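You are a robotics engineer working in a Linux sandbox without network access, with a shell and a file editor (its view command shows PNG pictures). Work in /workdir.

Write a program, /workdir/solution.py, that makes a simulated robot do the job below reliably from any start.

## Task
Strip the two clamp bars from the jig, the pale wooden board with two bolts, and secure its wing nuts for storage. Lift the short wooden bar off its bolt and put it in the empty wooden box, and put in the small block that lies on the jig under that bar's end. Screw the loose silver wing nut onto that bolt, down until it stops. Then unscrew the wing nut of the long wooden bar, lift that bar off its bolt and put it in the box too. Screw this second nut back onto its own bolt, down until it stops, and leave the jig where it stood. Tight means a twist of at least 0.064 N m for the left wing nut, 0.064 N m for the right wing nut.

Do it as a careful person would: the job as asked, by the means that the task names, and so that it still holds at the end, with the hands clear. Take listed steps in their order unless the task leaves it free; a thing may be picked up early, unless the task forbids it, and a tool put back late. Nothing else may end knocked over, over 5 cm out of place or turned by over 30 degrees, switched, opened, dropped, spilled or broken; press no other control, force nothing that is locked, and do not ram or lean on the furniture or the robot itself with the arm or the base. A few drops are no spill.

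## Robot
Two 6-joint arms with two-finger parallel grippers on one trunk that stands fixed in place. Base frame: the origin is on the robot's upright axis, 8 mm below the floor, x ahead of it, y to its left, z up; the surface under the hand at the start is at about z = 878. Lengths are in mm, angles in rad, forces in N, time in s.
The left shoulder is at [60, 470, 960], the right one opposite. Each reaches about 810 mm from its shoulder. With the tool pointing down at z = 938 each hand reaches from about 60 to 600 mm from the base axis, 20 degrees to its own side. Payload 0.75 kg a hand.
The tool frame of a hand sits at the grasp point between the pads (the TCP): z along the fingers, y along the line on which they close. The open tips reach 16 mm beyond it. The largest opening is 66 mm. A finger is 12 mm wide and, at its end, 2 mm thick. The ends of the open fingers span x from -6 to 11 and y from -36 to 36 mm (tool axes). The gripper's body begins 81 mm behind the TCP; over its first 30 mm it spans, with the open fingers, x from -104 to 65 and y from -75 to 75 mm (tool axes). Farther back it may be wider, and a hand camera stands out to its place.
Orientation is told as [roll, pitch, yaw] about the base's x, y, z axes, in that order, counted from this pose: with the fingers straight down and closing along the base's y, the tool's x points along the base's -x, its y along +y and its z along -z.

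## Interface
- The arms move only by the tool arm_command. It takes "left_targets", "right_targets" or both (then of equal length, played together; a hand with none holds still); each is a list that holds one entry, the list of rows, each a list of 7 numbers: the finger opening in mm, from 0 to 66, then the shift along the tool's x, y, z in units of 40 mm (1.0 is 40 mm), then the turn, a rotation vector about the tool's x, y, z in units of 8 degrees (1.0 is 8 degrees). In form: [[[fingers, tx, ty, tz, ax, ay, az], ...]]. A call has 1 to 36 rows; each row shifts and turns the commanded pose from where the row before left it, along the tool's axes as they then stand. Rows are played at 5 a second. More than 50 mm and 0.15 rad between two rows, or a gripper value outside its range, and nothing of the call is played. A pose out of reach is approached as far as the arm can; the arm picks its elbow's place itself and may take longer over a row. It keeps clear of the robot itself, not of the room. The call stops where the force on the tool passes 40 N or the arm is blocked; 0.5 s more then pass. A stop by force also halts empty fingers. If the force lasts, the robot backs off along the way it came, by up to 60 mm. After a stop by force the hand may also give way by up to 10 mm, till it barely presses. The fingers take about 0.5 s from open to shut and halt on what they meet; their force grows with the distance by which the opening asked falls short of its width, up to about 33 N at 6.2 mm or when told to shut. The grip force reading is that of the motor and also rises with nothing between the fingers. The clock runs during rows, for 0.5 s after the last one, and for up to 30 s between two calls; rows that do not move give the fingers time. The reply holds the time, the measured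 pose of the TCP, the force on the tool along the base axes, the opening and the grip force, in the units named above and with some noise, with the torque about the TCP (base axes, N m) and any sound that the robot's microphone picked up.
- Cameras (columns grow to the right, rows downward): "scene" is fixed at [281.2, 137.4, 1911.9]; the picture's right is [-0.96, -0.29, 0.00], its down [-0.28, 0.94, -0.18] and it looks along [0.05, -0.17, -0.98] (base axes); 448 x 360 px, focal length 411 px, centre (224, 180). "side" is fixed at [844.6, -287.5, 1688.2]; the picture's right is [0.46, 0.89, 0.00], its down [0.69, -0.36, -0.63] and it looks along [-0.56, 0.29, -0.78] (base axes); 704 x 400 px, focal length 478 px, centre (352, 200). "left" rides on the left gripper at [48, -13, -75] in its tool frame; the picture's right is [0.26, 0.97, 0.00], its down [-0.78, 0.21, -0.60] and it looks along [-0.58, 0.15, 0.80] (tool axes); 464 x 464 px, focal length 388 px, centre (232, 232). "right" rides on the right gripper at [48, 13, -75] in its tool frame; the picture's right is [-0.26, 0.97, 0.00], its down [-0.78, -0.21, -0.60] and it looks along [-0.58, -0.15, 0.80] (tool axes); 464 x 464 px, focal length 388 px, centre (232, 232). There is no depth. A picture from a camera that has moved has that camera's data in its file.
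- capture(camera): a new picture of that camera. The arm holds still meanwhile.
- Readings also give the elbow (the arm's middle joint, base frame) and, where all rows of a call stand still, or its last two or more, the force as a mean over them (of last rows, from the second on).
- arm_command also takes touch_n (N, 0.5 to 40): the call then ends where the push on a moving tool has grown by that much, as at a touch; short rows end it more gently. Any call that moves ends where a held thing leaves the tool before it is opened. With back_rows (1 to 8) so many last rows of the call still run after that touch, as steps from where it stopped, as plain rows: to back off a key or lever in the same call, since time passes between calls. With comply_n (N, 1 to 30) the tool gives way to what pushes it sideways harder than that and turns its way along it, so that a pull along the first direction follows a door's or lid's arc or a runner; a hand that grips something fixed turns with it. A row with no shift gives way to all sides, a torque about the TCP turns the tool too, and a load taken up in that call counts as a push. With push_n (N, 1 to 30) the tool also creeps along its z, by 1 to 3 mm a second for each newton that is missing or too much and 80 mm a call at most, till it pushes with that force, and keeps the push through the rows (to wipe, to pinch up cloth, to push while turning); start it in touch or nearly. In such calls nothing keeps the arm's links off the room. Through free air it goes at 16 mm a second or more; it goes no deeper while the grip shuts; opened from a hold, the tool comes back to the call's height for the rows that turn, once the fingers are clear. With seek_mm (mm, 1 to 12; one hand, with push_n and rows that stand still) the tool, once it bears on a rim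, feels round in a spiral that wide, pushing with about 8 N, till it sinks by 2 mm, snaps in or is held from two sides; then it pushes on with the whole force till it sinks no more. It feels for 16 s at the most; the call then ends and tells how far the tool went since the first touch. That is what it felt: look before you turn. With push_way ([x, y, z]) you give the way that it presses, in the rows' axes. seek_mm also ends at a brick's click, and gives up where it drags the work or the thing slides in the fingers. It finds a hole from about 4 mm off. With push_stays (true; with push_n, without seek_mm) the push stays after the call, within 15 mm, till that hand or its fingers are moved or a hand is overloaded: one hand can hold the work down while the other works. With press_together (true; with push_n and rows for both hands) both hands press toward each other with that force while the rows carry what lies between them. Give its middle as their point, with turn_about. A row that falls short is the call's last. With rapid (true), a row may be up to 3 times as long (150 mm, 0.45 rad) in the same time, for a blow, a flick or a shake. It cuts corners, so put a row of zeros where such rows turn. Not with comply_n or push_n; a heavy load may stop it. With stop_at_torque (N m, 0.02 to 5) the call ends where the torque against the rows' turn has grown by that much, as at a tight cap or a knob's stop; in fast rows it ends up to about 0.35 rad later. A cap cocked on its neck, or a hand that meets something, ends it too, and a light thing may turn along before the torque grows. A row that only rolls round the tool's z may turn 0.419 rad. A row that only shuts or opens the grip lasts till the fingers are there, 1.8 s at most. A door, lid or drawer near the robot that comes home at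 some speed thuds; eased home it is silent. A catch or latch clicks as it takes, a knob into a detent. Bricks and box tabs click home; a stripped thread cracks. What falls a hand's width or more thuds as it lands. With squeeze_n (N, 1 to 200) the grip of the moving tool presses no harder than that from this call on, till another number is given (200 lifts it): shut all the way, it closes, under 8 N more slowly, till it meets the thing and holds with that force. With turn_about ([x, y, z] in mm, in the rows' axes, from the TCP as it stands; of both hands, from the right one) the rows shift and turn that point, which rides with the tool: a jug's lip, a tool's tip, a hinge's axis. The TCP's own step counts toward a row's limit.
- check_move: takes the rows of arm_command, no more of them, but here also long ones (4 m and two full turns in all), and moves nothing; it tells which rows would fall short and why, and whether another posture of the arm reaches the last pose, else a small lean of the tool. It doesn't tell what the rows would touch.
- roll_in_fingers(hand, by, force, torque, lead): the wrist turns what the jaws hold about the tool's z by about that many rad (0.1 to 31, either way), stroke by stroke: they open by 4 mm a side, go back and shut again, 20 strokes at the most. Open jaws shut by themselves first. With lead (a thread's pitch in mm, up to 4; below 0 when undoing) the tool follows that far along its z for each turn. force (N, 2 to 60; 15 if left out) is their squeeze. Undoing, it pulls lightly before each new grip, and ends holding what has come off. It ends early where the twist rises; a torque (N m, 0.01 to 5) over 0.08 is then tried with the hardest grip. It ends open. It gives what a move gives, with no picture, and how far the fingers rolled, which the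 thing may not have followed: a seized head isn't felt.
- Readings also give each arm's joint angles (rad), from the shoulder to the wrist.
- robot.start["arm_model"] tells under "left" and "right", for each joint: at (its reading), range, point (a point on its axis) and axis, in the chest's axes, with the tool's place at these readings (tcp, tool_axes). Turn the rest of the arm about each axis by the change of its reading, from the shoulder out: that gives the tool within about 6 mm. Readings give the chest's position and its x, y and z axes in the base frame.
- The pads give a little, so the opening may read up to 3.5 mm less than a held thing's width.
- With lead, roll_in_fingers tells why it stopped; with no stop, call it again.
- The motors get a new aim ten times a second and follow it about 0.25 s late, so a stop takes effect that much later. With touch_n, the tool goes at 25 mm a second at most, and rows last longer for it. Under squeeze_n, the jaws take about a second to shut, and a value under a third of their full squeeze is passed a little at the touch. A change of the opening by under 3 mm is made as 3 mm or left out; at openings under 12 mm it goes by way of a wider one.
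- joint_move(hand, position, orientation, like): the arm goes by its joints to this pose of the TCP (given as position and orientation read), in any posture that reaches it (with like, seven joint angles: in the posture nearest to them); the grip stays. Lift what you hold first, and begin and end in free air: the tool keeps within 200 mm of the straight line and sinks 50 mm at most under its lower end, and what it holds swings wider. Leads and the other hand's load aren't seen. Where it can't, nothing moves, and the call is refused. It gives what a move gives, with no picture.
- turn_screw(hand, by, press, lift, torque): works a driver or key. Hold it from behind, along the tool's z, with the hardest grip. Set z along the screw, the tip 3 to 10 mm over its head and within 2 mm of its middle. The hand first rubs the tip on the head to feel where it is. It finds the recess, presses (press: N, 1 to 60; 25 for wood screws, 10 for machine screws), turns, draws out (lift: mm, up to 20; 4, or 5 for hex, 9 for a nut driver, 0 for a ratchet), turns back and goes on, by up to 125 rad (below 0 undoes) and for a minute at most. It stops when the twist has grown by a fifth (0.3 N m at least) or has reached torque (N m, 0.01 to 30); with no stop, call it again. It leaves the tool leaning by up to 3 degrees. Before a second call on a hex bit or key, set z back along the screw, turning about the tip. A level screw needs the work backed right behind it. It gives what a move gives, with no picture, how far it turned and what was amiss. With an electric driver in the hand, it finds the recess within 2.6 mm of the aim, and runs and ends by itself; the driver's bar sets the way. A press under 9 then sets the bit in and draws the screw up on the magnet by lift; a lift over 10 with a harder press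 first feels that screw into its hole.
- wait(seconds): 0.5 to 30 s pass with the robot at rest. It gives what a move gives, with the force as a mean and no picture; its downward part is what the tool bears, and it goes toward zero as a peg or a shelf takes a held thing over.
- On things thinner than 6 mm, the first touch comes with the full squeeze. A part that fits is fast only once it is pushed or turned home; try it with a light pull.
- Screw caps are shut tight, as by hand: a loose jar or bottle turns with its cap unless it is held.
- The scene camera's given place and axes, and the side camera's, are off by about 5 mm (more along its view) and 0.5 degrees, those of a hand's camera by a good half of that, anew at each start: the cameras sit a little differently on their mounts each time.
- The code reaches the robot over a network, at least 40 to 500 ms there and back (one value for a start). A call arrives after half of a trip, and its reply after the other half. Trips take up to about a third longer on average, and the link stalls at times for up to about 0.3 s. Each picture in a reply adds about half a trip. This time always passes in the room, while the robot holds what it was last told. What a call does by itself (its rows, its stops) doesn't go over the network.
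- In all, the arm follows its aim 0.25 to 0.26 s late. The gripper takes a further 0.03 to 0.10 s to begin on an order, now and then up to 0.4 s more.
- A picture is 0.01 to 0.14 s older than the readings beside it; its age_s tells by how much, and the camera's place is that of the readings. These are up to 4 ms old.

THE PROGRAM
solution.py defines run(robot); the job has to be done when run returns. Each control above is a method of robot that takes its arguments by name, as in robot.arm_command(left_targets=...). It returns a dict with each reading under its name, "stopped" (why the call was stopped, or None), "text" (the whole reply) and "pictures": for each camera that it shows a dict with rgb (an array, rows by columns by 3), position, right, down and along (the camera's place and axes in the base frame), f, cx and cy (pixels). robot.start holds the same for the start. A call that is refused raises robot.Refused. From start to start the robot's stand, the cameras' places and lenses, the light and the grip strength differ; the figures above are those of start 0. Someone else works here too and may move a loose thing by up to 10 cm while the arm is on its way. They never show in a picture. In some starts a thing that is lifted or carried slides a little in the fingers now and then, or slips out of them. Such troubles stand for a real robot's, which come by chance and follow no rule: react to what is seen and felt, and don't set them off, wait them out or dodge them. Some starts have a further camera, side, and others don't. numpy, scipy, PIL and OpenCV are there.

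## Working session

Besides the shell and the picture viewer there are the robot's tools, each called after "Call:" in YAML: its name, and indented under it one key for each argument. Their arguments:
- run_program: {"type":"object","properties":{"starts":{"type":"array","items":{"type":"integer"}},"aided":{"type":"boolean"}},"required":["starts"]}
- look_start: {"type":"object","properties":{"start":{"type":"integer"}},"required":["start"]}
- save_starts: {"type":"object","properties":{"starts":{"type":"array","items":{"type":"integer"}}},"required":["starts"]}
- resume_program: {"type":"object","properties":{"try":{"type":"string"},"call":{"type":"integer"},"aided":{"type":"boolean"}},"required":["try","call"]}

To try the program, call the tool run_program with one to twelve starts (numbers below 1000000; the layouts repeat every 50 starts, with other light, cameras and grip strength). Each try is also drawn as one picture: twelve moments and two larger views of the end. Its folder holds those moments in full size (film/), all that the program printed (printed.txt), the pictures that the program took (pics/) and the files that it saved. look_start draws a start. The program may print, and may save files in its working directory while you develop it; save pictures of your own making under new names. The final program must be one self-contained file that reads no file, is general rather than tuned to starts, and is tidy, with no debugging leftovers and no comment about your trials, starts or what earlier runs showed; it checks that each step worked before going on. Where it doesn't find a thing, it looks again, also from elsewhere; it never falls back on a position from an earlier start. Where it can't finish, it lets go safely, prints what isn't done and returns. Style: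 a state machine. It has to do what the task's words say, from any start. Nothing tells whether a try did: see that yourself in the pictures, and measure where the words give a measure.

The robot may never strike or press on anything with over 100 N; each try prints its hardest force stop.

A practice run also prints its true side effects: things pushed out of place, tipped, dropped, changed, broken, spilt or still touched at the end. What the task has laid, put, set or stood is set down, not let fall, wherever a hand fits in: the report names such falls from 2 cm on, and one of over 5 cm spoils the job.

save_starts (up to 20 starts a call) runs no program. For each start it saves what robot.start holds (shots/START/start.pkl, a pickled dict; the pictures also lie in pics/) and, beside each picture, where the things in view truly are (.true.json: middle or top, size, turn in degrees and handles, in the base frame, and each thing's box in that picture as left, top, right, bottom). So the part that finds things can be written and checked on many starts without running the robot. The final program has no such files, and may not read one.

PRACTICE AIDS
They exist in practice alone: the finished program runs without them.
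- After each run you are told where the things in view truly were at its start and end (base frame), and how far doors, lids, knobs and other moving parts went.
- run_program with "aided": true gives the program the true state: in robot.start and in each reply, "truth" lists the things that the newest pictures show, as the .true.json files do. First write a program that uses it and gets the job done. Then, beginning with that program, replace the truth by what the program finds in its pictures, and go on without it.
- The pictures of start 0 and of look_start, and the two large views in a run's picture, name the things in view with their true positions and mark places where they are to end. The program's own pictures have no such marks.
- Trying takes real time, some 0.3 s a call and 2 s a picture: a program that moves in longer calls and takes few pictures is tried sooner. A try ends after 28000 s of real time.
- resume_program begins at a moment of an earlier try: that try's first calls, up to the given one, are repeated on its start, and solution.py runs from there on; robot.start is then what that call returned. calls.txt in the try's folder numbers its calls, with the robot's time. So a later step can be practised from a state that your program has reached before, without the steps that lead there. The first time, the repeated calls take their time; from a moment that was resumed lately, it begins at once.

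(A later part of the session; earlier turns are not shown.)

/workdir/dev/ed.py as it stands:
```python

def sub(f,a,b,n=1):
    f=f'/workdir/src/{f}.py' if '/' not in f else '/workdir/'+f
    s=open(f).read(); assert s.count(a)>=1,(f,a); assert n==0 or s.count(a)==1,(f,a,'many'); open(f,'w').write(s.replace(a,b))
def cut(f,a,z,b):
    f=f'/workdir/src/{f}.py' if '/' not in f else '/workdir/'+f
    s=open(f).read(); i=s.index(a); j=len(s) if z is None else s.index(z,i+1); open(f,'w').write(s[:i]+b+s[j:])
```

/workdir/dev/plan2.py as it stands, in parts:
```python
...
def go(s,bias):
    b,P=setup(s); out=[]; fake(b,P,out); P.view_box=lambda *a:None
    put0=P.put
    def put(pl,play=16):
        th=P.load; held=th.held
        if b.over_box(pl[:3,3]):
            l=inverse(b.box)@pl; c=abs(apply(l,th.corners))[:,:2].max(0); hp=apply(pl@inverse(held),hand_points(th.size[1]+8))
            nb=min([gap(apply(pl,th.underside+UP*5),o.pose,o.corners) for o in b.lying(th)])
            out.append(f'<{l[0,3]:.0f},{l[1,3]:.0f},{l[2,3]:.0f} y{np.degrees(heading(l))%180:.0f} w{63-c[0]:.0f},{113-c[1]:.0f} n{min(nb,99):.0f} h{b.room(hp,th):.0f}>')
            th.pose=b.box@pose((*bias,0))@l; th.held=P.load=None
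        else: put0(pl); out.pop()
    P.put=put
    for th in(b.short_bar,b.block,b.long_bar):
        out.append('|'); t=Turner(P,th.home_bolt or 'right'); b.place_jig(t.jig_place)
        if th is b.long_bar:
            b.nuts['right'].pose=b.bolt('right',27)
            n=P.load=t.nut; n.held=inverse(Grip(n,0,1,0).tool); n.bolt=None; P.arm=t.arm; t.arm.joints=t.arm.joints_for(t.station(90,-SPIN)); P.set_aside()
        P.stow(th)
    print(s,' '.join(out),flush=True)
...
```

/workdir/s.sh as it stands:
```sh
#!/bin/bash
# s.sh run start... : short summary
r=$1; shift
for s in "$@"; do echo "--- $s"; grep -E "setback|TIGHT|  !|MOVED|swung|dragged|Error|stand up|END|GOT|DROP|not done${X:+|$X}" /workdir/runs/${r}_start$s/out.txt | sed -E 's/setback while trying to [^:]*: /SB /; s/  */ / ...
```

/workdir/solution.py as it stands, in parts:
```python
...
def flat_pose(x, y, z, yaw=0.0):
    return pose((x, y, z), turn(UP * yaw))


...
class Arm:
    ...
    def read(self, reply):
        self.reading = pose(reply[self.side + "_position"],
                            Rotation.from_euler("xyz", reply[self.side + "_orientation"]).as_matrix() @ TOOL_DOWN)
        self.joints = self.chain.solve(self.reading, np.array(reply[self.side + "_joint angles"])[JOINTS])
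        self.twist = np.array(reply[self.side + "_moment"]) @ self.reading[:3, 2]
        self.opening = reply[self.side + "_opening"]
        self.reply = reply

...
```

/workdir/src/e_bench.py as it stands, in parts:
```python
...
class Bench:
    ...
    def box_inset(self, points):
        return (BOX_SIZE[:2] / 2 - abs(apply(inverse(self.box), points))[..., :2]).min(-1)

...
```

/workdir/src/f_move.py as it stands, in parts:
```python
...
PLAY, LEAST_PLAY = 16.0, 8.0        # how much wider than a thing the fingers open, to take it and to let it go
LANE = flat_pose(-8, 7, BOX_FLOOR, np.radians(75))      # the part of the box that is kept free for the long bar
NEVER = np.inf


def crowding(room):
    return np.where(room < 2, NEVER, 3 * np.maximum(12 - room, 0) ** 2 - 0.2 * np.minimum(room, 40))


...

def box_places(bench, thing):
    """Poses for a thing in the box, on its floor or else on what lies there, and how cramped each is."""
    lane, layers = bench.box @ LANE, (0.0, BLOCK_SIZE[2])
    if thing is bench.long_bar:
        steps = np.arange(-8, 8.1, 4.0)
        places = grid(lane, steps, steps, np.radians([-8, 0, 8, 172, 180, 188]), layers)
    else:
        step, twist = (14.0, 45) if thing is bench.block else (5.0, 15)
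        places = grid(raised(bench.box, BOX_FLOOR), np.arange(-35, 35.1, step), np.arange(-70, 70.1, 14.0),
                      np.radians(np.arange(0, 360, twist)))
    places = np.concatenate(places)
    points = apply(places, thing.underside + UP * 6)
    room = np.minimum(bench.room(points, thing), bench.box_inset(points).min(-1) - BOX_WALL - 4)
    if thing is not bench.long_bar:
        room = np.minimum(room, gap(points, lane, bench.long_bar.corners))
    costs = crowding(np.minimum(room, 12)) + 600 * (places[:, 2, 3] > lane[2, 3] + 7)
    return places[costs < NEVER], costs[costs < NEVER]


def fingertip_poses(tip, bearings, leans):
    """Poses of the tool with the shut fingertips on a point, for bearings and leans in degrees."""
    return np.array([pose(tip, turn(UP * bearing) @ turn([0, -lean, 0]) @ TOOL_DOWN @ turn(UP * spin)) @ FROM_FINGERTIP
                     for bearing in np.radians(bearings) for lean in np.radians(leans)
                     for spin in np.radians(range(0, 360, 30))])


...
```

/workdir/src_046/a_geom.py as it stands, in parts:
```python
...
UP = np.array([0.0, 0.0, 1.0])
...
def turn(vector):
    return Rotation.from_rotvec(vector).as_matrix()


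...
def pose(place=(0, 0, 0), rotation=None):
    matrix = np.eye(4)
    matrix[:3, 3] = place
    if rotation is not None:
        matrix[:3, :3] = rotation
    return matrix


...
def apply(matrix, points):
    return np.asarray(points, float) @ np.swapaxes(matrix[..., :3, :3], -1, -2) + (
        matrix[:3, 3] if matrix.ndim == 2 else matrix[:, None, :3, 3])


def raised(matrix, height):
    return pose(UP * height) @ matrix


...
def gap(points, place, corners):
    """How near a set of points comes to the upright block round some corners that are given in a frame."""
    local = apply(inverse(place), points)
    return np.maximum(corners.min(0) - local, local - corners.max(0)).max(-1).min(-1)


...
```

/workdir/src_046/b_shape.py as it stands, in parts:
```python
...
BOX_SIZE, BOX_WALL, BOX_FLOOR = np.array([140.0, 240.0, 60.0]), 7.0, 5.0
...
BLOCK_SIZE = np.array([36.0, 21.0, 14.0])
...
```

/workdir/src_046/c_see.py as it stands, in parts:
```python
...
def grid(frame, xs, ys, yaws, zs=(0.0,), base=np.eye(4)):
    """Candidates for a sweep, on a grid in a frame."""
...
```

```bash
cd /workdir && cat > dev/p13.py <<'EOF'
from ed import *
cut('f_move','def box_places(','def fingertip_poses(','''def box_places(bench, thing):
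    """Poses for a thing in the box, on its floor or else on what lies there, and how cramped each is.

    A bar may be set down on one long edge first, with the hand leaned away from a wall.
    """
    lane, layers = bench.box @ LANE, (0.0, BLOCK_SIZE[2])
    if thing is bench.long_bar:
        steps = np.arange(-8, 8.1, 4.0)
        places = grid(lane, steps, steps, np.radians([-8, 0, 8, 172, 180, 188]), layers)
    else:
        step, twist = (14.0, 45) if thing is bench.block else (5.0, 15)
        places = grid(raised(bench.box, BOX_FLOOR), np.arange(-35, 35.1, step), np.arange(-70, 70.1, 14.0),
                      np.radians(np.arange(0, 360, twist)))
    places = np.concatenate([poses @ pose(UP * abs(cant) * thing.size[1] / 2, turn([cant, 0, 0]))
                             for cant in ((0.0, -CANT, CANT) if thing.is_bar else (0.0,)) for poses in places])
    points = apply(places, thing.underside + UP * 6)
    room = np.minimum(bench.room(points, thing), bench.box_inset(points).min(-1) - BOX_WALL - 4)
    if thing is not bench.long_bar:
        room = np.minimum(room, gap(points, lane, bench.long_bar.corners) - 4)
    costs = crowding(np.minimum(room, 12)) + 3 * (places[:, 2, 3] - lane[2, 3]) ** 2
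    return places[costs < NEVER], costs[costs < NEVER]


''')
sub('f_move','NEVER = np.inf\n','CANT = 0.3                          # how far a bar may be tipped about its length when it is set down\nNEVER = np.inf\n')
EOF
cd dev && python p13.py && sed -i 's/{l\[2,3\]:.0f} y/{l[2,3]:.0f}{"-0+"[int(np.sign(round(l[0,2],1)))+1]} y/; s/^        P.stow(th)/        try: P.stow(th)\n        except AttributeError: out.append("NEVER")/' plan2.py && python plan2.py "[(-12,4,90),(-8,8,82),(-12,8,82),(-8,8,75)]" 0 3 15 1 23 16
```

```text
(-12, 4, 90)
0 | l-5 r-5 <30,42,9- y90 w20,19 n99 h10> | r-10 <35,-56,50 y90 w18,39 n28 h13> | l0 r-15 <-16,-4,50 y90 w33,23 n17 h5>
3 | l-10 r-10 <30,42,9- y90 w20,19 n76 h10> | r-5 <35,-56,50 y90 w18,39 n28 h12> | l0 r-10 <-16,-4,50 y90 w33,23 n17 h6>
15 | l-35 r-15 <30,42,9- y90 w20,19 n83 h8> | r-10 <35,-56,50 y90 w17,39 n28 h13> | l0 r-35 <-20,0,9+ y90 w30,27 n20 h6>
1 | l-25 <25,42,9- y90 w25,19 n74 h3> | l-5 r-15 <35,-56,50 y180 w10,46 n35 h13> | l5 r-20 <-20,-4,9+ y90 w30,23 n16 h4>
23 | l-20 r-20 <35,42,9- y90 w15,19 n86 h4> | r-5 <35,-56,50 y90 w17,39 n28 h12> | l0 r-25 <-16,8,50 y98 w22,18 n15 h6>
16 | r-10 <30,42,9- y90 w20,19 n76 h10> | r-5 <35,-56,50 y90 w18,39 n28 h12> | l0 r0 <-16,8,50 y90 w33,19 n17 h6>
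(-8, 8, 82)
0 | l-5 r-5 <30,-42,9- y90 w20,19 n99 h10> | r-10 <35,56,50 y90 w18,39 n28 h13> | l0 r-15 <-16,5,50 y90 w33,22 n18 h5>
3 | l-10 r-10 <30,-42,9- y90 w20,19 n99 h10> | r0 <35,56,50 y90 w18,39 n28 h10> | l0 r-10 <-16,9,50 y90 w34,18 n17 h5>
15 | r-40 <25,-42,50 y75 w11,17 n99 h2> | r0 <-35,56,50 y90 w17,39 n55 h10> | l0 r-40 <-12,9,9+ y74 w15,18 n9 h3>
1 | l-5 r-15 <30,-42,9- y90 w20,19 n99 h8> | NEVER | l-40 <-13,1,50 y90 w36,27 n14 h3>
23 | l-20 r-20 <35,-42,9- y90 w15,19 n99 h4> | r-5 <35,56,50 y90 w17,39 n28 h12> | l0 r-25 <-12,9,50 y90 w38,19 n18 h5>
16 | r-10 <30,-42,9- y90 w20,19 n99 h10> | r-5 <35,56,50 y90 w18,39 n28 h12> | l0 r0 <-16,9,50 y90 w34,18 n17 h6>
(-12, 8, 82)
0 | l-5 r-5 <30,-42,9- y90 w20,19 n99 h10> | r-10 <35,56,50 y90 w18,39 n28 h13> | l0 r-15 <-17,5,50 y90 w33,23 n18 h5>
3 | l-10 r-10 <30,-42,9- y90 w20,19 n99 h10> | r0 <35,56,50 y90 w18,39 n28 h10> | l0 r-10 <-16,9,50 y90 w34,19 n17 h5>
15 | r35 <20,-42,50 y75 w16,17 n99 h6> | r-20 <35,56,50 y90 w18,39 n26 h6> | l0 r-40 <-15,16,9+ y74 w12,11 n7 h2>
1 | l-5 r-15 <30,-42,9- y90 w20,19 n99 h8> | l-5 r-25 <35,56,50 y45 w8,37 n25 h4> | l-40 <-13,4,50 y90 w37,23 n13 h4>
23 | l-20 r-20 <30,-14,9- y75 w7,45 n99 h10> | NEVER | l0 r-25 <-16,9,9+ y82 w22,18 n13 h3>
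16 | r-10 <30,-42,9- y90 w20,19 n99 h10> | r-5 <35,56,50 y90 w18,39 n28 h12> | l0 r0 <-16,9,50 y90 w34,19 n17 h6>
(-8, 8, 75)
0 | l-10 r-15 <25,-28,9- y75 w12,31 n99 h12> | r-10 <-35,56,50 y90 w18,39 n48 h13> | l0 r-15 <-10,17,50 y75 w18,10 n6 h5>
3 | l-10 r-10 <25,-42,9- y75 w12,17 n99 h13> | r0 <-35,56,50 y90 w18,39 n52 h10> | l0 r-10 <-8,8,50 y75 w20,19 n10 h5>
15 | r35 <20,-42,50 y75 w16,17 n99 h6> | r0 <-35,56,50 y90 w17,39 n50 h10> | l0 r-40 <2,14,190 y75 w26,13 n7 h6>
1 | l-5 r-15 <25,-28,9- y75 w12,31 n99 h12> | NEVER | l-40 <-6,-1,9- y75 w19,26 n9 h2>
23 | l-20 r-20 <20,-42,50 y75 w16,17 n99 h5> | r0 <-35,56,50 y90 w17,39 n50 h10> | l0 r-25 <-10,17,9+ y67 w8,12 n9 h3>
16 | r10 <25,-42,9- y75 w12,17 n99 h11> | r0 <-35,56,50 y90 w18,39 n52 h10> | l0 r0 <-8,8,50 y75 w20,19 n10 h6>
```

```bash
cd /workdir && cat > dev/p14.py <<'EOF'
from ed import *
sub('f_move','A bar may be set down on one long edge first','It may be set down on one long edge first')
sub('f_move','for cant in ((0.0, -CANT, CANT) if thing.is_bar else (0.0,)) for poses','for cant in (0.0, -CANT, CANT) for poses')
sub('f_move','''    if thing is not bench.long_bar:
        room = np.minimum(room, gap(points, lane, bench.long_bar.corners) - 4)
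    costs = crowding(np.minimum(room, 12)) + 3 * (places[:, 2, 3] - lane[2, 3]) ** 2
''','''    costs = crowding(np.minimum(room, 12)) + 3 * (places[:, 2, 3] - lane[2, 3]) ** 2
    if thing is not bench.long_bar:
        costs += 3 * np.maximum(18 - gap(points, lane, bench.long_bar.corners), 0) ** 2
''')
sub('f_move','how far a bar may be tipped about its length when it is set down','how far a thing may be tipped about its length as it goes in the box')
EOF
cd dev && python p14.py && nproc && ls ../shots | tr '\n' ' '; export OMP_NUM_THREADS=1; time (for L in "(-12,4,90)" "(-16,4,90)" "(-12,6,84)"; do python plan2.py "[$L]" 0 3 15 1 23 16 20 35 7 14 30 2 > "/tmp/l_$L.txt" & done; wait); cat /tmp/l_*.txt; rm /tmp/l_*
```

```text
2
0 1 10 11 12 13 14 15 16 17 18 19 2 20 21 22 23 24 25 26 27 28 29 3 30 31 32 33 34 35 36 37 38 39 4 40 41 42 43 44 45 46 47 48 49 5 6 7 8 9 (-12, 4, 90)
0 | l-5 r-5 <30,42,9- y90 w20,19 n99 h10> | r10 <35,-56,8- y90 w18,39 n28 h13> | l0 r-15 <-16,-4,50 y90 w33,23 n17 h5>
3 | l-10 r-10 <30,42,9- y90 w20,19 n76 h10> | r-5 <35,-56,50 y90 w18,39 n28 h12> | l0 r-10 <-16,-4,50 y90 w33,23 n17 h6>
15 | r-35 <20,42,9- y90 w30,19 n78 h6> | r10 <35,-56,8- y90 w18,39 n28 h13> | l0 r-35 <-20,0,190 y98 w18,26 n9 h6>
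1 | l-25 <25,42,9- y90 w25,19 n74 h3> | l-5 r-15 <35,-42,8- y90 w18,53 n14 h6> | l5 r-20 <-20,-4,9+ y90 w30,23 n16 h4>
23 | l-20 r-20 <35,42,9- y90 w15,19 n86 h4> | r-5 <35,-56,50 y90 w17,39 n28 h12> | l0 r-25 <-16,8,50 y98 w22,18 n15 h6>
16 | r-10 <30,42,9- y90 w20,19 n76 h10> | r-5 <35,-56,50 y90 w18,39 n28 h12> | l0 r0 <-16,8,50 y90 w33,19 n17 h6>
20 | l-5 r-25 <25,42,9- y90 w25,19 n89 h4> | l-10 r-20 <35,-56,50 y90 w18,39 n28 h6> | l5 r-25 <-20,8,50 y98 w18,18 n13 h3>
35 | l-25 r-5 <30,42,9- y90 w20,19 n62 h10> | r15 <35,-56,8- y90 w18,39 n28 h12> | l0 r-15 <-16,-4,50 y90 w34,23 n17 h5>
7 | l-5 r-15 <30,42,9- y90 w20,19 n76 h8> | l-5 r-10 <35,-42,8- y90 w18,53 n14 h8> | l5 r-15 <-16,-4,50 y90 w33,23 n17 h5>
14 | l-5 r-5 <30,42,9- y90 w20,19 n99 h10> | l-10 r-5 <35,-56,50 y90 w17,39 n28 h12> | l0 r-25 <-20,-4,9+ y90 w30,23 n20 h5>
30 | l-25 <25,42,9- y90 w25,19 n74 h3> | l-5 r-10 <35,-42,8- y90 w18,53 n14 h8> | l5 r-15 <-20,8,50 y98 w18,18 n13 h3>
2 | l-5 r-5 <30,42,9- y90 w20,19 n97 h10> | l-10 r-5 <35,-56,50 y90 w18,39 n28 h12> | l0 r-20 <-20,-4,9+ y90 w30,23 n20 h5>
(-12, 6, 84)
0 | l-5 r-5 <30,-42,9- y90 w20,19 n99 h10> | r-10 <35,56,8- y90 w18,39 n28 h13> | l0 r-15 <-16,10,50 y92 w31,16 n14 h5>
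3 | l-10 r-10 <30,-42,9- y90 w20,19 n99 h10> | r0 <35,56,50 y90 w18,39 n28 h10> | l0 r-10 <-16,6,50 y92 w31,20 n14 h5>
15 | r-35 <20,-42,9- y90 w30,19 n99 h6> | r0 <35,56,8- y90 w18,39 n28 h11> | l0 r-35 <-17,-2,190 y92 w30,25 n8 h6>
1 | l-5 r-15 <30,-42,9- y90 w20,19 n99 h8> | l-5 r-15 <35,42,8- y90 w18,53 n14 h6> | l-40 <-12,2,50 y92 w34,25 n11 h2>
23 | l-20 r-20 <35,-42,9- y90 w15,19 n99 h4> | r-5 <35,56,50 y90 w17,39 n28 h12> | l0 r-25 <-13,-2,50 y92 w34,25 n16 h4>
16 | r-10 <30,-42,9- y90 w20,19 n99 h10> | r-5 <35,56,50 y90 w18,39 n28 h12> | l0 r0 <-16,10,50 y92 w31,16 n14 h5>
20 | l-5 r-25 <30,-42,9- y75 w7,17 n99 h4> | l-10 r-20 <35,42,8- y90 w18,53 n10 h3> | l5 r-25 <-7,14,50 y84 w33,13 n9 h5>
35 | l-25 r-5 <30,-42,9- y90 w20,19 n99 h10> | r15 <35,56,8- y90 w18,39 n28 h12> | l0 r-20 <-21,-1,9+ y92 w26,26 n18 h6>
7 | l-5 r-15 <30,-42,9- y90 w20,19 n99 h8> | l-5 r-10 <35,42,8- y90 w18,53 n14 h8> | l5 r-15 <-16,2,50 y92 w30,24 n15 h5>
14 | l-5 r-5 <30,-42,9- y90 w20,19 n99 h10> | l-10 r-5 <35,42,8- y90 w18,53 n14 h8> | l0 r-25 <-12,6,50 y92 w35,21 n11 h3>
30 | l-5 r-15 <30,-42,9- y90 w20,19 n99 h8> | l-5 r-10 <35,42,8- y90 w18,53 n14 h8> | l-40 <-16,2,50 y84 w24,24 n16 h3>
2 | l-5 r-5 <30,-42,9- y90 w20,19 n99 h10> | l-10 r0 <35,42,8- y90 w18,53 n14 h8> | l0 r-20 <-16,6,50 y84 w25,20 n16 h5>
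(-16, 4, 90)
0 | l-5 r-5 <30,42,9- y90 w20,19 n99 h10> | r10 <35,-56,8- y90 w18,39 n28 h13> | l0 r-15 <-16,-4,50 y90 w33,23 n17 h5>
3 | l-10 r-10 <30,42,9- y90 w20,19 n76 h10> | r-5 <35,-56,50 y90 w18,39 n28 h12> | l0 r-10 <-16,-4,50 y90 w33,23 n17 h6>
15 | r-35 <20,42,9- y90 w30,19 n78 h6> | r10 <35,-56,8- y90 w18,39 n28 h13> | l0 r-35 <-20,0,190 y98 w18,26 n9 h6>
1 | l-25 <25,42,9- y90 w25,19 n74 h3> | l-5 r-15 <35,-56,50 y180 w10,46 n35 h13> | l5 r-20 <-24,-4,9+ y90 w26,23 n19 h5>
23 | l-20 r10 <30,42,9- y90 w20,19 n83 h9> | r-5 <35,-56,50 y90 w17,39 n28 h12> | l0 r-25 <-20,-4,9+ y90 w30,23 n20 h5>
16 | r-10 <30,42,9- y90 w20,19 n76 h10> | r-5 <35,-56,50 y90 w18,39 n28 h12> | l0 r0 <-24,8,9+ y90 w26,19 n24 h8>
20 | l-5 r-25 <25,42,9- y90 w25,19 n89 h4> | l-10 r-20 <21,-56,8+ y90 w28,39 n28 h15> | l5 r-25 <-24,-4,9+ y90 w26,23 n19 h5>
35 | l-25 r-5 <30,42,9- y90 w20,19 n62 h10> | r15 <35,-56,8- y90 w18,39 n28 h12> | l0 r-20 <-24,0,9+ y90 w26,27 n24 h7>
7 | l-5 r-15 <30,42,9- y90 w20,19 n76 h8> | l-5 r-10 <35,-42,8- y90 w18,53 n14 h8> | l5 r-15 <-16,-4,50 y90 w33,23 n17 h5>
14 | l-5 r-5 <30,42,9- y90 w20,19 n99 h10> | l-10 r-5 <35,-56,50 y90 w17,39 n28 h12> | l0 r-25 <-20,-4,9+ y90 w30,23 n20 h5>
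30 | l-25 <25,42,9- y90 w25,19 n74 h3> | l-5 r-10 <35,-42,8- y90 w18,53 n14 h8> | l-40 <-24,0,9+ y98 w14,26 n16 h3>
2 | l-5 r-5 <30,42,9- y90 w20,19 n97 h10> | l-10 r-5 <35,-56,50 y90 w18,39 n28 h12> | l0 r-20 <-24,-0,9+ y90 w26,27 n24 h7>
real	6m48.037s
user	13m9.957s
sys	0m8.439s
```

```bash
cd /workdir && cat > dev/p15.py <<'EOF'
from ed import *
sub('f_move','LANE = flat_pose(-8, 7, BOX_FLOOR, np.radians(75))      #','LANE = flat_pose(-12, 2, BOX_FLOOR, np.pi / 2)      #')
EOF
cd dev && python p15.py && cd .. && awk 'length>120{print FILENAME": "FNR}' src/*.py; sed -n '1,12p;/^def box_places/,/^def fingertip/p' src/f_move.py; ./mkx.sh dev/dbg.py && python -c "import ast;ast.parse(open('solution.py').read())"
```

```text
# ---------------------------------------------------------------- choosing grips

LEANS = np.arange(-40, 41, 5.0)     # degrees about the line on which the fingers close
TIP_GAP = 3.5                       # how far the fingertips stay above a thing's underside
PLAY, LEAST_PLAY = 16.0, 8.0        # how much wider than a thing the fingers open, to take it and to let it go
LANE = flat_pose(-12, 2, BOX_FLOOR, np.pi / 2)      # the part of the box that is kept free for the long bar
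CANT = 0.3                          # how far a thing may be tipped about its length as it goes in the box
NEVER = np.inf


def crowding(room):
def box_places(bench, thing):
    """Poses for a thing in the box, on its floor or else on what lies there, and how cramped each is.

    It may be set down on one long edge first, with the hand leaned away from a wall.
    """
    lane, layers = bench.box @ LANE, (0.0, BLOCK_SIZE[2])
    if thing is bench.long_bar:
        steps = np.arange(-8, 8.1, 4.0)
        places = grid(lane, steps, steps, np.radians([-8, 0, 8, 172, 180, 188]), layers)
    else:
        step, twist = (14.0, 45) if thing is bench.block else (5.0, 15)
        places = grid(raised(bench.box, BOX_FLOOR), np.arange(-35, 35.1, step), np.arange(-70, 70.1, 14.0),
                      np.radians(np.arange(0, 360, twist)))
    places = np.concatenate([poses @ pose(UP * abs(cant) * thing.size[1] / 2, turn([cant, 0, 0]))
                             for cant in (0.0, -CANT, CANT) for poses in places])
    points = apply(places, thing.underside + UP * 6)
    room = np.minimum(bench.room(points, thing), bench.box_inset(points).min(-1) - BOX_WALL - 4)
    costs = crowding(np.minimum(room, 12)) + 3 * (places[:, 2, 3] - lane[2, 3]) ** 2
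    if thing is not bench.long_bar:
        costs += 3 * np.maximum(18 - gap(points, lane, bench.long_bar.corners), 0) ** 2
    return places[costs < NEVER], costs[costs < NEVER]


def fingertip_poses(tip, bearings, leans):
```

Call:
run_program:
  starts: [615,651,623,620,630,635,653,669,657,614,604,618]
  aided: true

```text
start 615: the program ran to its end; ended at 2296 s after 1437 calls; force stops 2, the hardest at 40 N; side effects: none; picture: runs/048_start615/film.png
truly, at the start (base frame, mm): short hold-down bar middle [532.0, -61.0, 910.0], turned -32.0 degrees; kit box top [570.0, -258.0, 880.0], turned -90.0 degrees; heel block middle [546.0, -87.0, 899.0], turned -60.0 degrees; small parts jig middle [549.0, 72.0, 910.0], turned -90.0 degrees; long hold-down bar middle [541.0, 40.0, 897.0], turned -37.0 degrees; right wing nut middle [440.0, -157.0, 884.0], turned -90.0 degrees; left wing nut middle [543.0, 38.0, 926.0], turned -90.0 degrees; kit box middle [570.0, -258.0, 905.0], turned -90.0 degrees
truly, at the end (base frame, mm): short hold-down bar middle [596.0, -215.0, 887.0], turned 90.0 degrees; kit box top [568.0, -261.0, 880.0], turned -91.0 degrees; heel block middle [602.0, -303.0, 888.0], turned -91.0 degrees; small parts jig middle [551.0, 71.0, 910.0], turned -90.0 degrees; long hold-down bar middle [558.0, -256.0, 887.0], turned -91.0 degrees; kit box middle [568.0, -261.0, 905.0], turned -91.0 degrees; right wing nut middle [531.0, -62.0, 925.0], turned -124.0 degrees
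truly, parts that move: mitre gauge head turns from 0 (shut) to 60 (open) degrees: -0 at the start, -0 to -0 on the way, -0 at the end

start 651: the program ran to its end; ended at 1934 s after 1217 calls; force stops 0; side effects: none; picture: runs/048_start651/film.png
truly, at the start (base frame, mm): short hold-down bar middle [410.0, 109.0, 895.0], turned -26.0 degrees; kit box top [468.0, -83.0, 866.0], turned -84.0 degrees; heel block middle [427.0, 84.0, 884.0], turned -54.0 degrees; small parts jig middle [412.0, 243.0, 895.0], turned -84.0 degrees; long hold-down bar middle [408.0, 211.0, 883.0], turned -31.0 degrees; right wing nut middle [329.0, 4.0, 869.0], turned -84.0 degrees; left wing nut middle [410.0, 208.0, 911.0], turned -84.0 degrees; kit box middle [468.0, -83.0, 891.0], turned -84.0 degrees; pine offcut middle [619.0, -138.0, 868.0], turned -119.0 degrees; pine offcut middle [630.0, -182.0, 868.0], turned -3.0 degrees; pine offcut middle [625.0, -228.0, 868.0], turned -128.0 degrees
truly, at the end (base frame, mm): short hold-down bar middle [481.0, -40.0, 872.0], turned -85.0 degrees; kit box top [468.0, -83.0, 866.0], turned -84.0 degrees; heel block middle [505.0, -142.0, 873.0], turned 97.0 degrees; small parts jig middle [405.0, 244.0, 895.0], turned -82.0 degrees; long hold-down bar middle [450.0, -79.0, 872.0], turned -85.0 degrees; left wing nut middle [404.0, 208.0, 911.0], turned -9.0 degrees; right wing nut middle [404.0, 109.0, 910.0], turned 92.0 degrees; kit box middle [468.0, -83.0, 891.0], turned -84.0 degrees; pine offcut middle [625.0, -228.0, 868.0], turned -128.0 degrees
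truly, parts that move: mitre gauge head turns from 0 (shut) to 60 (open) degrees: -0 at the start, -0 to -0 on the way, -0 at the end

start 623: the program ran to its end; ended at 2060 s after 1398 calls; force stops 0; side effects: none; picture: runs/048_start623/film.png
truly, at the start (base frame, mm): short hold-down bar middle [479.0, -36.0, 913.0], turned -37.0 degrees; kit box top [498.0, -235.0, 884.0], turned -96.0 degrees; heel block middle [491.0, -63.0, 903.0], turned -65.0 degrees; small parts jig middle [508.0, 95.0, 914.0], turned -96.0 degrees; long hold-down bar middle [497.0, 64.0, 901.0], turned -42.0 degrees; right wing nut middle [379.0, -123.0, 887.0], turned -96.0 degrees; left wing nut middle [499.0, 61.0, 930.0], turned -96.0 degrees; kit box middle [498.0, -235.0, 909.0], turned -96.0 degrees
truly, at the end (base frame, mm): short hold-down bar middle [533.0, -194.0, 890.0], turned 84.0 degrees; kit box top [497.0, -236.0, 884.0], turned -96.0 degrees; heel block middle [528.0, -283.0, 891.0], turned -95.0 degrees; small parts jig middle [512.0, 96.0, 914.0], turned -96.0 degrees; long hold-down bar middle [484.0, -220.0, 890.0], turned -88.0 degrees; kit box middle [497.0, -236.0, 909.0], turned -96.0 degrees; pine offcut middle [637.0, -365.0, 886.0], turned -15.0 degrees; pine offcut middle [632.0, -317.0, 889.0], turned -131.0 degrees; right wing nut middle [480.0, -35.0, 928.0], turned -134.0 degrees; left wing nut middle [502.0, 62.0, 930.0], turned -166.0 degrees
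truly, parts that move: mitre gauge head turns from 0 (shut) to 60 (open) degrees: -0 at the start, -0 to -0 on the way, -0 at the end

start 620: the program ran to its end; ended at 2195 s after 1189 calls; force stops 1, the hardest at 40 N; side effects: none; picture: runs/048_start620/film.png
truly, at the start (base frame, mm): short hold-down bar middle [486.0, 73.0, 908.0], turned -35.0 degrees; kit box top [511.0, -125.0, 879.0], turned -94.0 degrees; heel block middle [498.0, 47.0, 897.0], turned -64.0 degrees; small parts jig middle [511.0, 206.0, 908.0], turned -94.0 degrees; long hold-down bar middle [501.0, 174.0, 895.0], turned -40.0 degrees; right wing nut middle [388.0, -17.0, 882.0], turned -94.0 degrees; left wing nut middle [502.0, 172.0, 924.0], turned -94.0 degrees; kit box middle [511.0, -125.0, 904.0], turned -94.0 degrees
truly, at the end (base frame, mm): short hold-down bar middle [528.0, -117.0, 885.0], turned 87.0 degrees; kit box top [511.0, -125.0, 879.0], turned -94.0 degrees; heel block middle [538.0, -189.0, 886.0], turned -93.0 degrees; small parts jig middle [504.0, 207.0, 908.0], turned -93.0 degrees; long hold-down bar middle [486.0, -117.0, 885.0], turned -85.0 degrees; left wing nut middle [496.0, 173.0, 924.0], turned -137.0 degrees; kit box middle [511.0, -125.0, 904.0], turned -94.0 degrees; right wing nut middle [476.0, 76.0, 923.0], turned 128.0 degrees; sanding block middle [638.0, -474.0, 889.0], turned -86.0 degrees; pine offcut middle [642.0, -294.0, 881.0], turned -137.0 degrees; pine offcut middle [654.0, -250.0, 881.0], turned -13.0 degrees
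truly, parts that move: top table drawer slides from 0 (shut) to 380 (open) mm: 33.6 at the start, 33.6 to 33.6 on the way, 33.6 at the end; mitre gauge head turns from 0 (shut) to 60 (open) degrees: -0 at the start, -0 to -0 on the way, -0 at the end; mitre lock knob turns from 0 (shut) to 120 (open) degrees: -0 at the start, -0 to -0 on the way, -0 at the end

start 630: the program ran to its end; ended at 1704 s after 1130 calls; force stops 0; side effects: none; picture: runs/048_start630/film.png
truly, at the start (base frame, mm): short hold-down bar middle [387.0, 101.0, 904.0], turned -25.0 degrees; kit box top [448.0, -90.0, 875.0], turned -84.0 degrees; heel block middle [404.0, 77.0, 894.0], turned -53.0 degrees; small parts jig middle [388.0, 236.0, 905.0], turned -84.0 degrees; long hold-down bar middle [384.0, 203.0, 892.0], turned -30.0 degrees; left wing nut middle [386.0, 201.0, 921.0], turned -84.0 degrees; right wing nut middle [307.0, -5.0, 878.0], turned -84.0 degrees; kit box middle [448.0, -90.0, 900.0], turned -84.0 degrees; sanding block middle [635.0, -411.0, 885.0], turned -76.0 degrees
truly, at the end (base frame, mm): short hold-down bar middle [452.0, -49.0, 881.0], turned -84.0 degrees; kit box top [441.0, -89.0, 875.0], turned -82.0 degrees; heel block middle [485.0, -148.0, 883.0], turned -81.0 degrees; small parts jig middle [382.0, 235.0, 905.0], turned -82.0 degrees; long hold-down bar middle [420.0, -92.0, 881.0], turned -82.0 degrees; left wing nut middle [381.0, 200.0, 921.0], turned 171.0 degrees; right wing nut middle [381.0, 101.0, 920.0], turned 135.0 degrees; kit box middle [441.0, -89.0, 900.0], turned -82.0 degrees; pine offcut middle [606.0, -233.0, 878.0], turned -127.0 degrees; sanding block middle [635.0, -411.0, 885.0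], turned -76.0 degrees; pine offcut middle [610.0, -187.0, 878.0], turned -2.0 degrees

start 635: the program ran to its end; ended at 2104 s after 1324 calls; force stops 7, the hardest at 40 N; side effects: none; picture: runs/048_start635/film.png
truly, at the start (base frame, mm): short hold-down bar middle [460.0, -51.0, 907.0], turned -38.0 degrees; kit box top [476.0, -250.0, 878.0], turned -97.0 degrees; heel block middle [471.0, -78.0, 896.0], turned -66.0 degrees; small parts jig middle [491.0, 80.0, 907.0], turned -97.0 degrees; long hold-down bar middle [480.0, 49.0, 895.0], turned -43.0 degrees; right wing nut middle [358.0, -136.0, 881.0], turned -97.0 degrees; left wing nut middle [481.0, 47.0, 923.0], turned -97.0 degrees; kit box middle [476.0, -250.0, 903.0], turned -97.0 degrees
truly, at the end (base frame, mm): short hold-down bar middle [498.0, -292.0, 884.0], turned 85.0 degrees; kit box top [475.0, -250.0, 878.0], turned -97.0 degrees; heel block middle [513.0, -196.0, 885.0], turned 84.0 degrees; small parts jig middle [486.0, 86.0, 907.0], turned -95.0 degrees; long hold-down bar middle [458.0, -246.0, 884.0], turned 84.0 degrees; kit box middle [475.0, -250.0, 903.0], turned -97.0 degrees; pine offcut middle [598.0, -425.0, 880.0], turned -140.0 degrees; pine offcut middle [612.0, -381.0, 880.0], turned -15.0 degrees; pine offcut middle [611.0, -336.0, 880.0], turned -132.0 degrees; right wing nut middle [456.0, -45.0, 922.0], turned -132.0 degrees; left wing nut middle [477.0, 52.0, 923.0], turned -104.0 degrees

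start 653: the program ran to its end; ended at 1668 s after 1096 calls; force stops 0; side effects: none; picture: runs/048_start653/film.png
truly, at the start (base frame, mm): short hold-down bar middle [323.0, 41.0, 897.0], turned -31.0 degrees; kit box top [361.0, -155.0, 868.0], turned -90.0 degrees; heel block middle [337.0, 15.0, 886.0], turned -60.0 degrees; small parts jig middle [339.0, 175.0, 897.0], turned -90.0 degrees; long hold-down bar middle [331.0, 143.0, 885.0], turned -36.0 degrees; left wing nut middle [333.0, 140.0, 913.0], turned -90.0 degrees; kit box middle [361.0, -155.0, 893.0], turned -90.0 degrees; right wing nut middle [231.0, -55.0, 871.0], turned -90.0 degrees; pine offcut middle [505.0, -226.0, 870.0], turned -125.0 degrees; pine offcut middle [511.0, -271.0, 870.0], turned -9.0 degrees; pine offcut middle [502.0, -316.0, 870.0], turned -133.0 degrees
truly, at the end (base frame, mm): short hold-down bar middle [365.0, -98.0, 874.0], turned -110.0 degrees; kit box top [361.0, -155.0, 868.0], turned -90.0 degrees; heel block middle [394.0, -224.0, 875.0], turned -90.0 degrees; small parts jig middle [336.0, 181.0, 897.0], turned -89.0 degrees; long hold-down bar middle [353.0, -165.0, 885.0], turned 82.0 degrees; left wing nut middle [331.0, 146.0, 913.0], turned 23.0 degrees; kit box middle [361.0, -155.0, 893.0], turned -90.0 degrees; pine offcut middle [502.0, -316.0, 870.0], turned -133.0 degrees; pine offcut middle [511.0, -271.0, 870.0], turned -9.0 degrees; pine offcut middle [505.0, -226.0, 870.0], turned -125.0 degrees; sanding block middle [510.0, -496.0, 878.0], turned -82.0 degrees; right wing nut middle [320.0, 47.0, 912.0], turned 129.0 degrees

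start 669: the program ran to its end; ended at 1811 s after 1207 calls; force stops 1, the hardest at 40 N; side effects: none; picture: runs/048_start669/film.png
truly, at the start (base frame, mm): short hold-down bar middle [376.0, -14.0, 912.0], turned -31.0 degrees; kit box top [416.0, -209.0, 883.0], turned -90.0 degrees; heel block middle [390.0, -39.0, 901.0], turned -59.0 degrees; small parts jig middle [391.0, 120.0, 913.0], turned -90.0 degrees; long hold-down bar middle [383.0, 88.0, 900.0], turned -36.0 degrees; right wing nut middle [286.0, -110.0, 886.0], turned -90.0 degrees; left wing nut middle [385.0, 86.0, 929.0], turned -90.0 degrees; kit box middle [416.0, -209.0, 908.0], turned -90.0 degrees; pine offcut middle [558.0, -276.0, 888.0], turned -125.0 degrees; pine offcut middle [568.0, -323.0, 885.0], turned -8.0 degrees
truly, at the end (base frame, mm): short hold-down bar middle [442.0, -249.0, 889.0], turned -90.0 degrees; kit box top [416.0, -209.0, 883.0], turned -90.0 degrees; heel block middle [448.0, -150.0, 890.0], turned -90.0 degrees; small parts jig middle [389.0, 121.0, 913.0], turned -91.0 degrees; long hold-down bar middle [398.0, -201.0, 889.0], turned 91.0 degrees; kit box middle [416.0, -209.0, 908.0], turned -90.0 degrees; left wing nut middle [382.0, 87.0, 928.0], turned -3.0 degrees; pine offcut middle [559.0, -368.0, 885.0], turned -133.0 degrees; pine offcut middle [568.0, -323.0, 885.0], turned -8.0 degrees; pine offcut middle [558.0, -276.0, 888.0], turned -125.0 degrees; right wing nut middle [367.0, -11.0, 927.0], turned -132.0 degrees; sanding block middle [569.0, -548.0, 893.0], turned -82.0 degrees

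start 657: the program ran to its end; ended at 1799 s after 1160 calls; force stops 0; side effects: none; picture: runs/048_start657/film.png
truly, at the start (base frame, mm): short hold-down bar middle [439.0, 65.0, 900.0], turned -34.0 degrees; kit box top [468.0, -133.0, 870.0], turned -93.0 degrees; heel block middle [452.0, 39.0, 889.0], turned -63.0 degrees; small parts jig middle [462.0, 198.0, 900.0], turned -93.0 degrees; long hold-down bar middle [453.0, 166.0, 887.0], turned -39.0 degrees; right wing nut middle [343.0, -26.0, 874.0], turned -93.0 degrees; left wing nut middle [454.0, 164.0, 916.0], turned -93.0 degrees; kit box middle [468.0, -133.0, 895.0], turned -93.0 degrees; pine offcut middle [609.0, -210.0, 873.0], turned -128.0 degrees
truly, at the end (base frame, mm): short hold-down bar middle [491.0, -177.0, 877.0], turned -92.0 degrees; kit box top [468.0, -133.0, 870.0], turned -93.0 degrees; heel block middle [497.0, -91.0, 878.0], turned 88.0 degrees; small parts jig middle [462.0, 193.0, 900.0], turned -92.0 degrees; long hold-down bar middle [447.0, -143.0, 877.0], turned 87.0 degrees; left wing nut middle [455.0, 158.0, 916.0], turned 2.0 degrees; kit box middle [468.0, -133.0, 895.0], turned -93.0 degrees; right wing nut middle [439.0, 61.0, 915.0], turned 114.0 degrees; pine offcut middle [605.0, -296.0, 880.0], turned 134.0 degrees; sanding block middle [601.0, -480.0, 880.0], turned -85.0 degrees; pine offcut middle [608.0, -254.0, 878.0], turned -102.0 degrees; pine offcut middle [609.0, -210.0, 873.0], turned -128.0 degrees

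start 614: the program ran to its end; ended at 2087 s after 1307 calls; force stops 0; side effects: none; picture: runs/048_start614/film.png
truly, at the start (base frame, mm): short hold-down bar middle [440.0, 8.0, 910.0], turned -32.0 degrees; kit box top [476.0, -189.0, 880.0], turned -91.0 degrees; heel block middle [454.0, -18.0, 899.0], turned -61.0 degrees; small parts jig middle [458.0, 142.0, 910.0], turned -91.0 degrees; long hold-down bar middle [450.0, 110.0, 897.0], turned -37.0 degrees; right wing nut middle [348.0, -87.0, 884.0], turned -91.0 degrees; left wing nut middle [452.0, 107.0, 926.0], turned -91.0 degrees; kit box middle [476.0, -189.0, 905.0], turned -91.0 degrees
truly, at the end (base frame, mm): short hold-down bar middle [502.0, -226.0, 887.0], turned 89.0 degrees; kit box top [474.0, -189.0, 880.0], turned -91.0 degrees; heel block middle [503.0, -132.0, 888.0], turned -91.0 degrees; small parts jig middle [453.0, 140.0, 910.0], turned -91.0 degrees; long hold-down bar middle [459.0, -181.0, 887.0], turned 89.0 degrees; kit box middle [474.0, -189.0, 905.0], turned -91.0 degrees; left wing nut middle [447.0, 105.0, 926.0], turned 6.0 degrees; pine offcut middle [615.0, -351.0, 883.0], turned -134.0 degrees; pine offcut middle [625.0, -306.0, 883.0], turned -10.0 degrees; pine offcut middle [621.0, -258.0, 886.0], turned 144.0 degrees; right wing nut middle [431.0, 7.0, 925.0], turned -57.0 degrees; sanding block middle [621.0, -531.0, 890.0], turned -83.0 degrees
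truly, parts that move: mitre gauge head turns from 0 (shut) to 60 (open) degrees: -0 at the start, -0 to -0 on the way, -0 at the end

start 604: the program ran to its end; ended at 2040 s after 1154 calls; force stops 0; side effects: none; picture: runs/048_start604/film.png
truly, at the start (base frame, mm): short hold-down bar middle [392.0, 8.0, 912.0], turned -29.0 degrees; kit box top [439.0, -187.0, 883.0], turned -88.0 degrees; heel block middle [407.0, -17.0, 902.0], turned -57.0 degrees; small parts jig middle [402.0, 142.0, 913.0], turned -88.0 degrees; long hold-down bar middle [395.0, 110.0, 900.0], turned -34.0 degrees; left wing nut middle [397.0, 107.0, 929.0], turned -88.0 degrees; right wing nut middle [305.0, -92.0, 886.0], turned -88.0 degrees; kit box middle [439.0, -187.0, 908.0], turned -88.0 degrees; pine offcut middle [586.0, -250.0, 886.0], turned -123.0 degrees; pine offcut middle [594.0, -295.0, 886.0], turned -6.0 degrees
truly, at the end (base frame, mm): short hold-down bar middle [474.0, -227.0, 889.0], turned -90.0 degrees; kit box top [440.0, -186.0, 883.0], turned -88.0 degrees; heel block middle [471.0, -126.0, 891.0], turned -87.0 degrees; small parts jig middle [398.0, 144.0, 913.0], turned -88.0 degrees; long hold-down bar middle [417.0, -179.0, 889.0], turned 92.0 degrees; kit box middle [440.0, -186.0, 908.0], turned -88.0 degrees; left wing nut middle [394.0, 109.0, 929.0], turned 11.0 degrees; pine offcut middle [587.0, -340.0, 886.0], turned -131.0 degrees; pine offcut middle [594.0, -295.0, 886.0], turned -6.0 degrees; pine offcut middle [586.0, -250.0, 886.0], turned -123.0 degrees; right wing nut middle [385.0, 10.0, 928.0], turned 98.0 degrees; sanding block middle [603.0, -520.0, 893.0], turned -80.0 degrees

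start 618: the program ran to its end; ended at 2112 s after 1208 calls; force stops 0; side effects: none; picture: runs/048_start618/film.png
truly, at the start (base frame, mm): short hold-down bar middle [358.0, -45.0, 896.0], turned -35.0 degrees; kit box top [385.0, -243.0, 867.0], turned -94.0 degrees; heel block middle [371.0, -71.0, 885.0], turned -63.0 degrees; small parts jig middle [383.0, 88.0, 897.0], turned -94.0 degrees; long hold-down bar middle [373.0, 56.0, 884.0], turned -40.0 degrees; left wing nut middle [375.0, 54.0, 913.0], turned -94.0 degrees; kit box middle [385.0, -243.0, 892.0], turned -94.0 degrees; right wing nut middle [261.0, -135.0, 870.0], turned -94.0 degrees; pine offcut middle [526.0, -319.0, 873.0], turned 141.0 degrees; pine offcut middle [527.0, -367.0, 869.0], turned -13.0 degrees; pine offcut middle [515.0, -412.0, 869.0], turned -137.0 degrees
truly, at the end (base frame, mm): short hold-down bar middle [406.0, -282.0, 873.0], turned -93.0 degrees; kit box top [381.0, -243.0, 867.0], turned -94.0 degrees; heel block middle [416.0, -183.0, 874.0], turned -93.0 degrees; small parts jig middle [374.0, 86.0, 897.0], turned -91.0 degrees; long hold-down bar middle [364.0, -222.0, 873.0], turned -93.0 degrees; kit box middle [381.0, -243.0, 892.0], turned -94.0 degrees; pine offcut middle [515.0, -412.0, 869.0], turned -137.0 degrees; pine offcut middle [527.0, -367.0, 869.0], turned -13.0 degrees; pine offcut middle [526.0, -319.0, 873.0], turned 141.0 degrees; right wing nut middle [351.0, -46.0, 911.0], turned -143.0 degrees; left wing nut middle [367.0, 52.0, 913.0], turned 34.0 degrees; sanding block middle [512.0, -592.0, 877.0], turned -86.0 degrees
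truly, parts that move: mitre gauge head turns from 0 (shut) to 60 (open) degrees: -0 at the start, -0 to -0 on the way, -0 at the end
```

```bash
cd /workdir && ./s.sh 048 615 651 623 620 630 635 653 669 657 614 604 618 | grep -v -E "dragged|swung|END" | cut -c1-150; cd dev; python bm.py 048
```

```text
--- 615
2 SB the right wing nut sits askew in the hand
! 229 430.7 [' 3 (right hand): FORCE at 40 N
TIGHT 540/899 T27 r326 t5 h26.8 n51 9 15 13 18 19 17
! 957 1544.5 [' 6 (left hand): FORCE at 40 N
TIGHT 1376/2193 T26 r110 t5 h26.1 n53 13 13 11 16 15 19
--- 651
SB the right wing nut sits askew in the hand
TIGHT 510/806 T26 r174 t5 h25.9 n62 10 12 9 14 13 14
SB the has turned with the nut
TIGHT 1210/1917 T26 r73 t5 h26.6 n54 9 9 21 9 11 23
--- 623
TIGHT 575/822 T26 r322 t5 h26.4 n48 11 15 13 16 17 20
2 SB the left wing nut sits askew in the hand
TIGHT 1339/1966 T26 r289 t5 h26.5 n61 17 13 15 13 16 14
--- 620
TIGHT 489/892 T26 r222 t5 h27.1 n61 10 17 15 14 16 16
! 874 1623.1 [' 4 (right hand): FORCE at 40 N
TIGHT 1155/2124 T26 r317 t5 h26.3 n48 5 16 15 17 17 17
--- 630
TIGHT 438/651 T27 r216 t5 h26.6 n59 7 19 14 20 15 22
! 728 1109.0 [' 3 (left hand): LEFT
SB the long bar slipped out of the hand
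SB the has turned with the nut
TIGHT 1110/1672 T26 r253 t5 h26.2 n62 16 12 16 18 20 25
--- 635
! 165 308.9 [' 6 (right hand): FORCE at 40 N
! 258 452.0 [' 3 (right hand): FORCE at 40 N
TIGHT 454/735 T27 r322 t5 h26.8 n47 14 14 14 16 15 19
! 709 1171.5 [' 6 (left hand): FORCE at 40 N
! 726 1192.9 [' 6 (left hand): FORCE at 40 N
SB the left wing nut sits askew in the hand
SB the left wing nut sits askew in the hand
! 943 1553.2 [' 2 (left hand): FORCE at 40 N
! 1190 1933.3 [' 3 (left hand): FORCE at 40 N
! 1269 2020.5 [' 2 (left hand): FORCE at 40 N
TIGHT 1286/2037 T26 r354 t5 h27.5 n57 12 10 15 16 14 13
--- 653
! 53 114.5 [' 15 (right hand): LEFT
SB the short bar slipped out of the hand
TIGHT 437/672 T27 r217 t5 h26.9 n59 10 12 17 16 17 17
TIGHT 1089/1650 T26 r111 t5 h26.7 n70 11 15 19 19 12 15
--- 669
! 154 288.1 [' 3 (right hand): FORCE at 40 N
TIGHT 495/749 T25 r319 t5 h26.6 n47 12 13 13 13 14 19
TIGHT 1184/1771 T25 r88 t5 h26.6 n62 16 16 14 16 17 15
--- 657
SB the right wing nut sits askew in the hand
TIGHT 510/795 T27 r206 t5 h26.5 n49 20 15 9 15 18 15
TIGHT 1153/1782 T26 r94 t5 h26.8 n55 17 12 15 18 11 16
--- 614
TIGHT 572/904 T26 r35 t5 h26.5 n59 15 16 19 17 15 18
SB the long bar slipped out of the hand
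TIGHT 1288/2048 T26 r97 t5 h26.4 n60 14 14 14 14 16 14
--- 604
TIGHT 466/829 T26 r186 t5 h26.6 n61 17 15 13 18 16 12
TIGHT 1130/1995 T26 r98 t5 h26.4 n53 18 13 12 17 17 16
--- 618
SB the right wing nut sits askew in the hand
TIGHT 438/789 T25 r309 t5 h26.3 n49 19 14 12 20 14 16
TIGHT 1145/2003 T26 r126 t5 h26.4 n51 6 13 13 11 19 19
short bar
604r 31,-42 y91 m18,18 f5; 614r 27,-38 y90 m23,23 f4; 615r 29,45 y89 m20,15 f4; 618r 26,-37 y91 m23,23 f5; 620r 18,9 y91 m30,51 f4; 620r 16,9 y91 m32,51 f0; 623r 30,44 y90 m20,16 f4; 630l 13,39 y91 m35,22 f7; 635r 26,-39 y90 m24,21 f4; 651l 15,41 y90 m34,20 f6; 657r 23,-43 y91 m25,18 f3; 669r 25,-40 y92 m23,20 f5
block
604r 33,59 y91 m19,36 f2; 614r 29,57 y90 m23,38 f0; 615r 32,-42 y90 m20,53 f3; 618r 28,62 y91 m24,33 f4; 623r 35,-43 y91 m18,52 f4; 630r 33,-64 y92 m19,31 f3; 635r 29,58 y91 m23,37 f3; 651r 29,-62 y90 m24,33 f3; 653r 31,-69 y91 m21,26 f3; 657r 27,43 y90 m26,52 f3; 669r 29,59 y92 m23,36 f4
long bar
604r -22,8 y90 m28,19 f4; 614r -15,7 y90 m34,21 f0; 615r -11,5 y90 m38,22 f0; 618r -18,20 y91 m30,7 f1; 620r -25,6 y99 m11,20 f11; 623r -15,15 y98 m23,12 f0; 630l -24,1 y90 m25,26 f10; 635r -17,2 y91 m31,25 f0; 651l -17,6 y90 m32,21 f18; 653r -8,-10 y82 m30,16 f1; 657r -21,-11 y90 m28,16 f2; 669r -18,9 y91 m30,18 f2
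```

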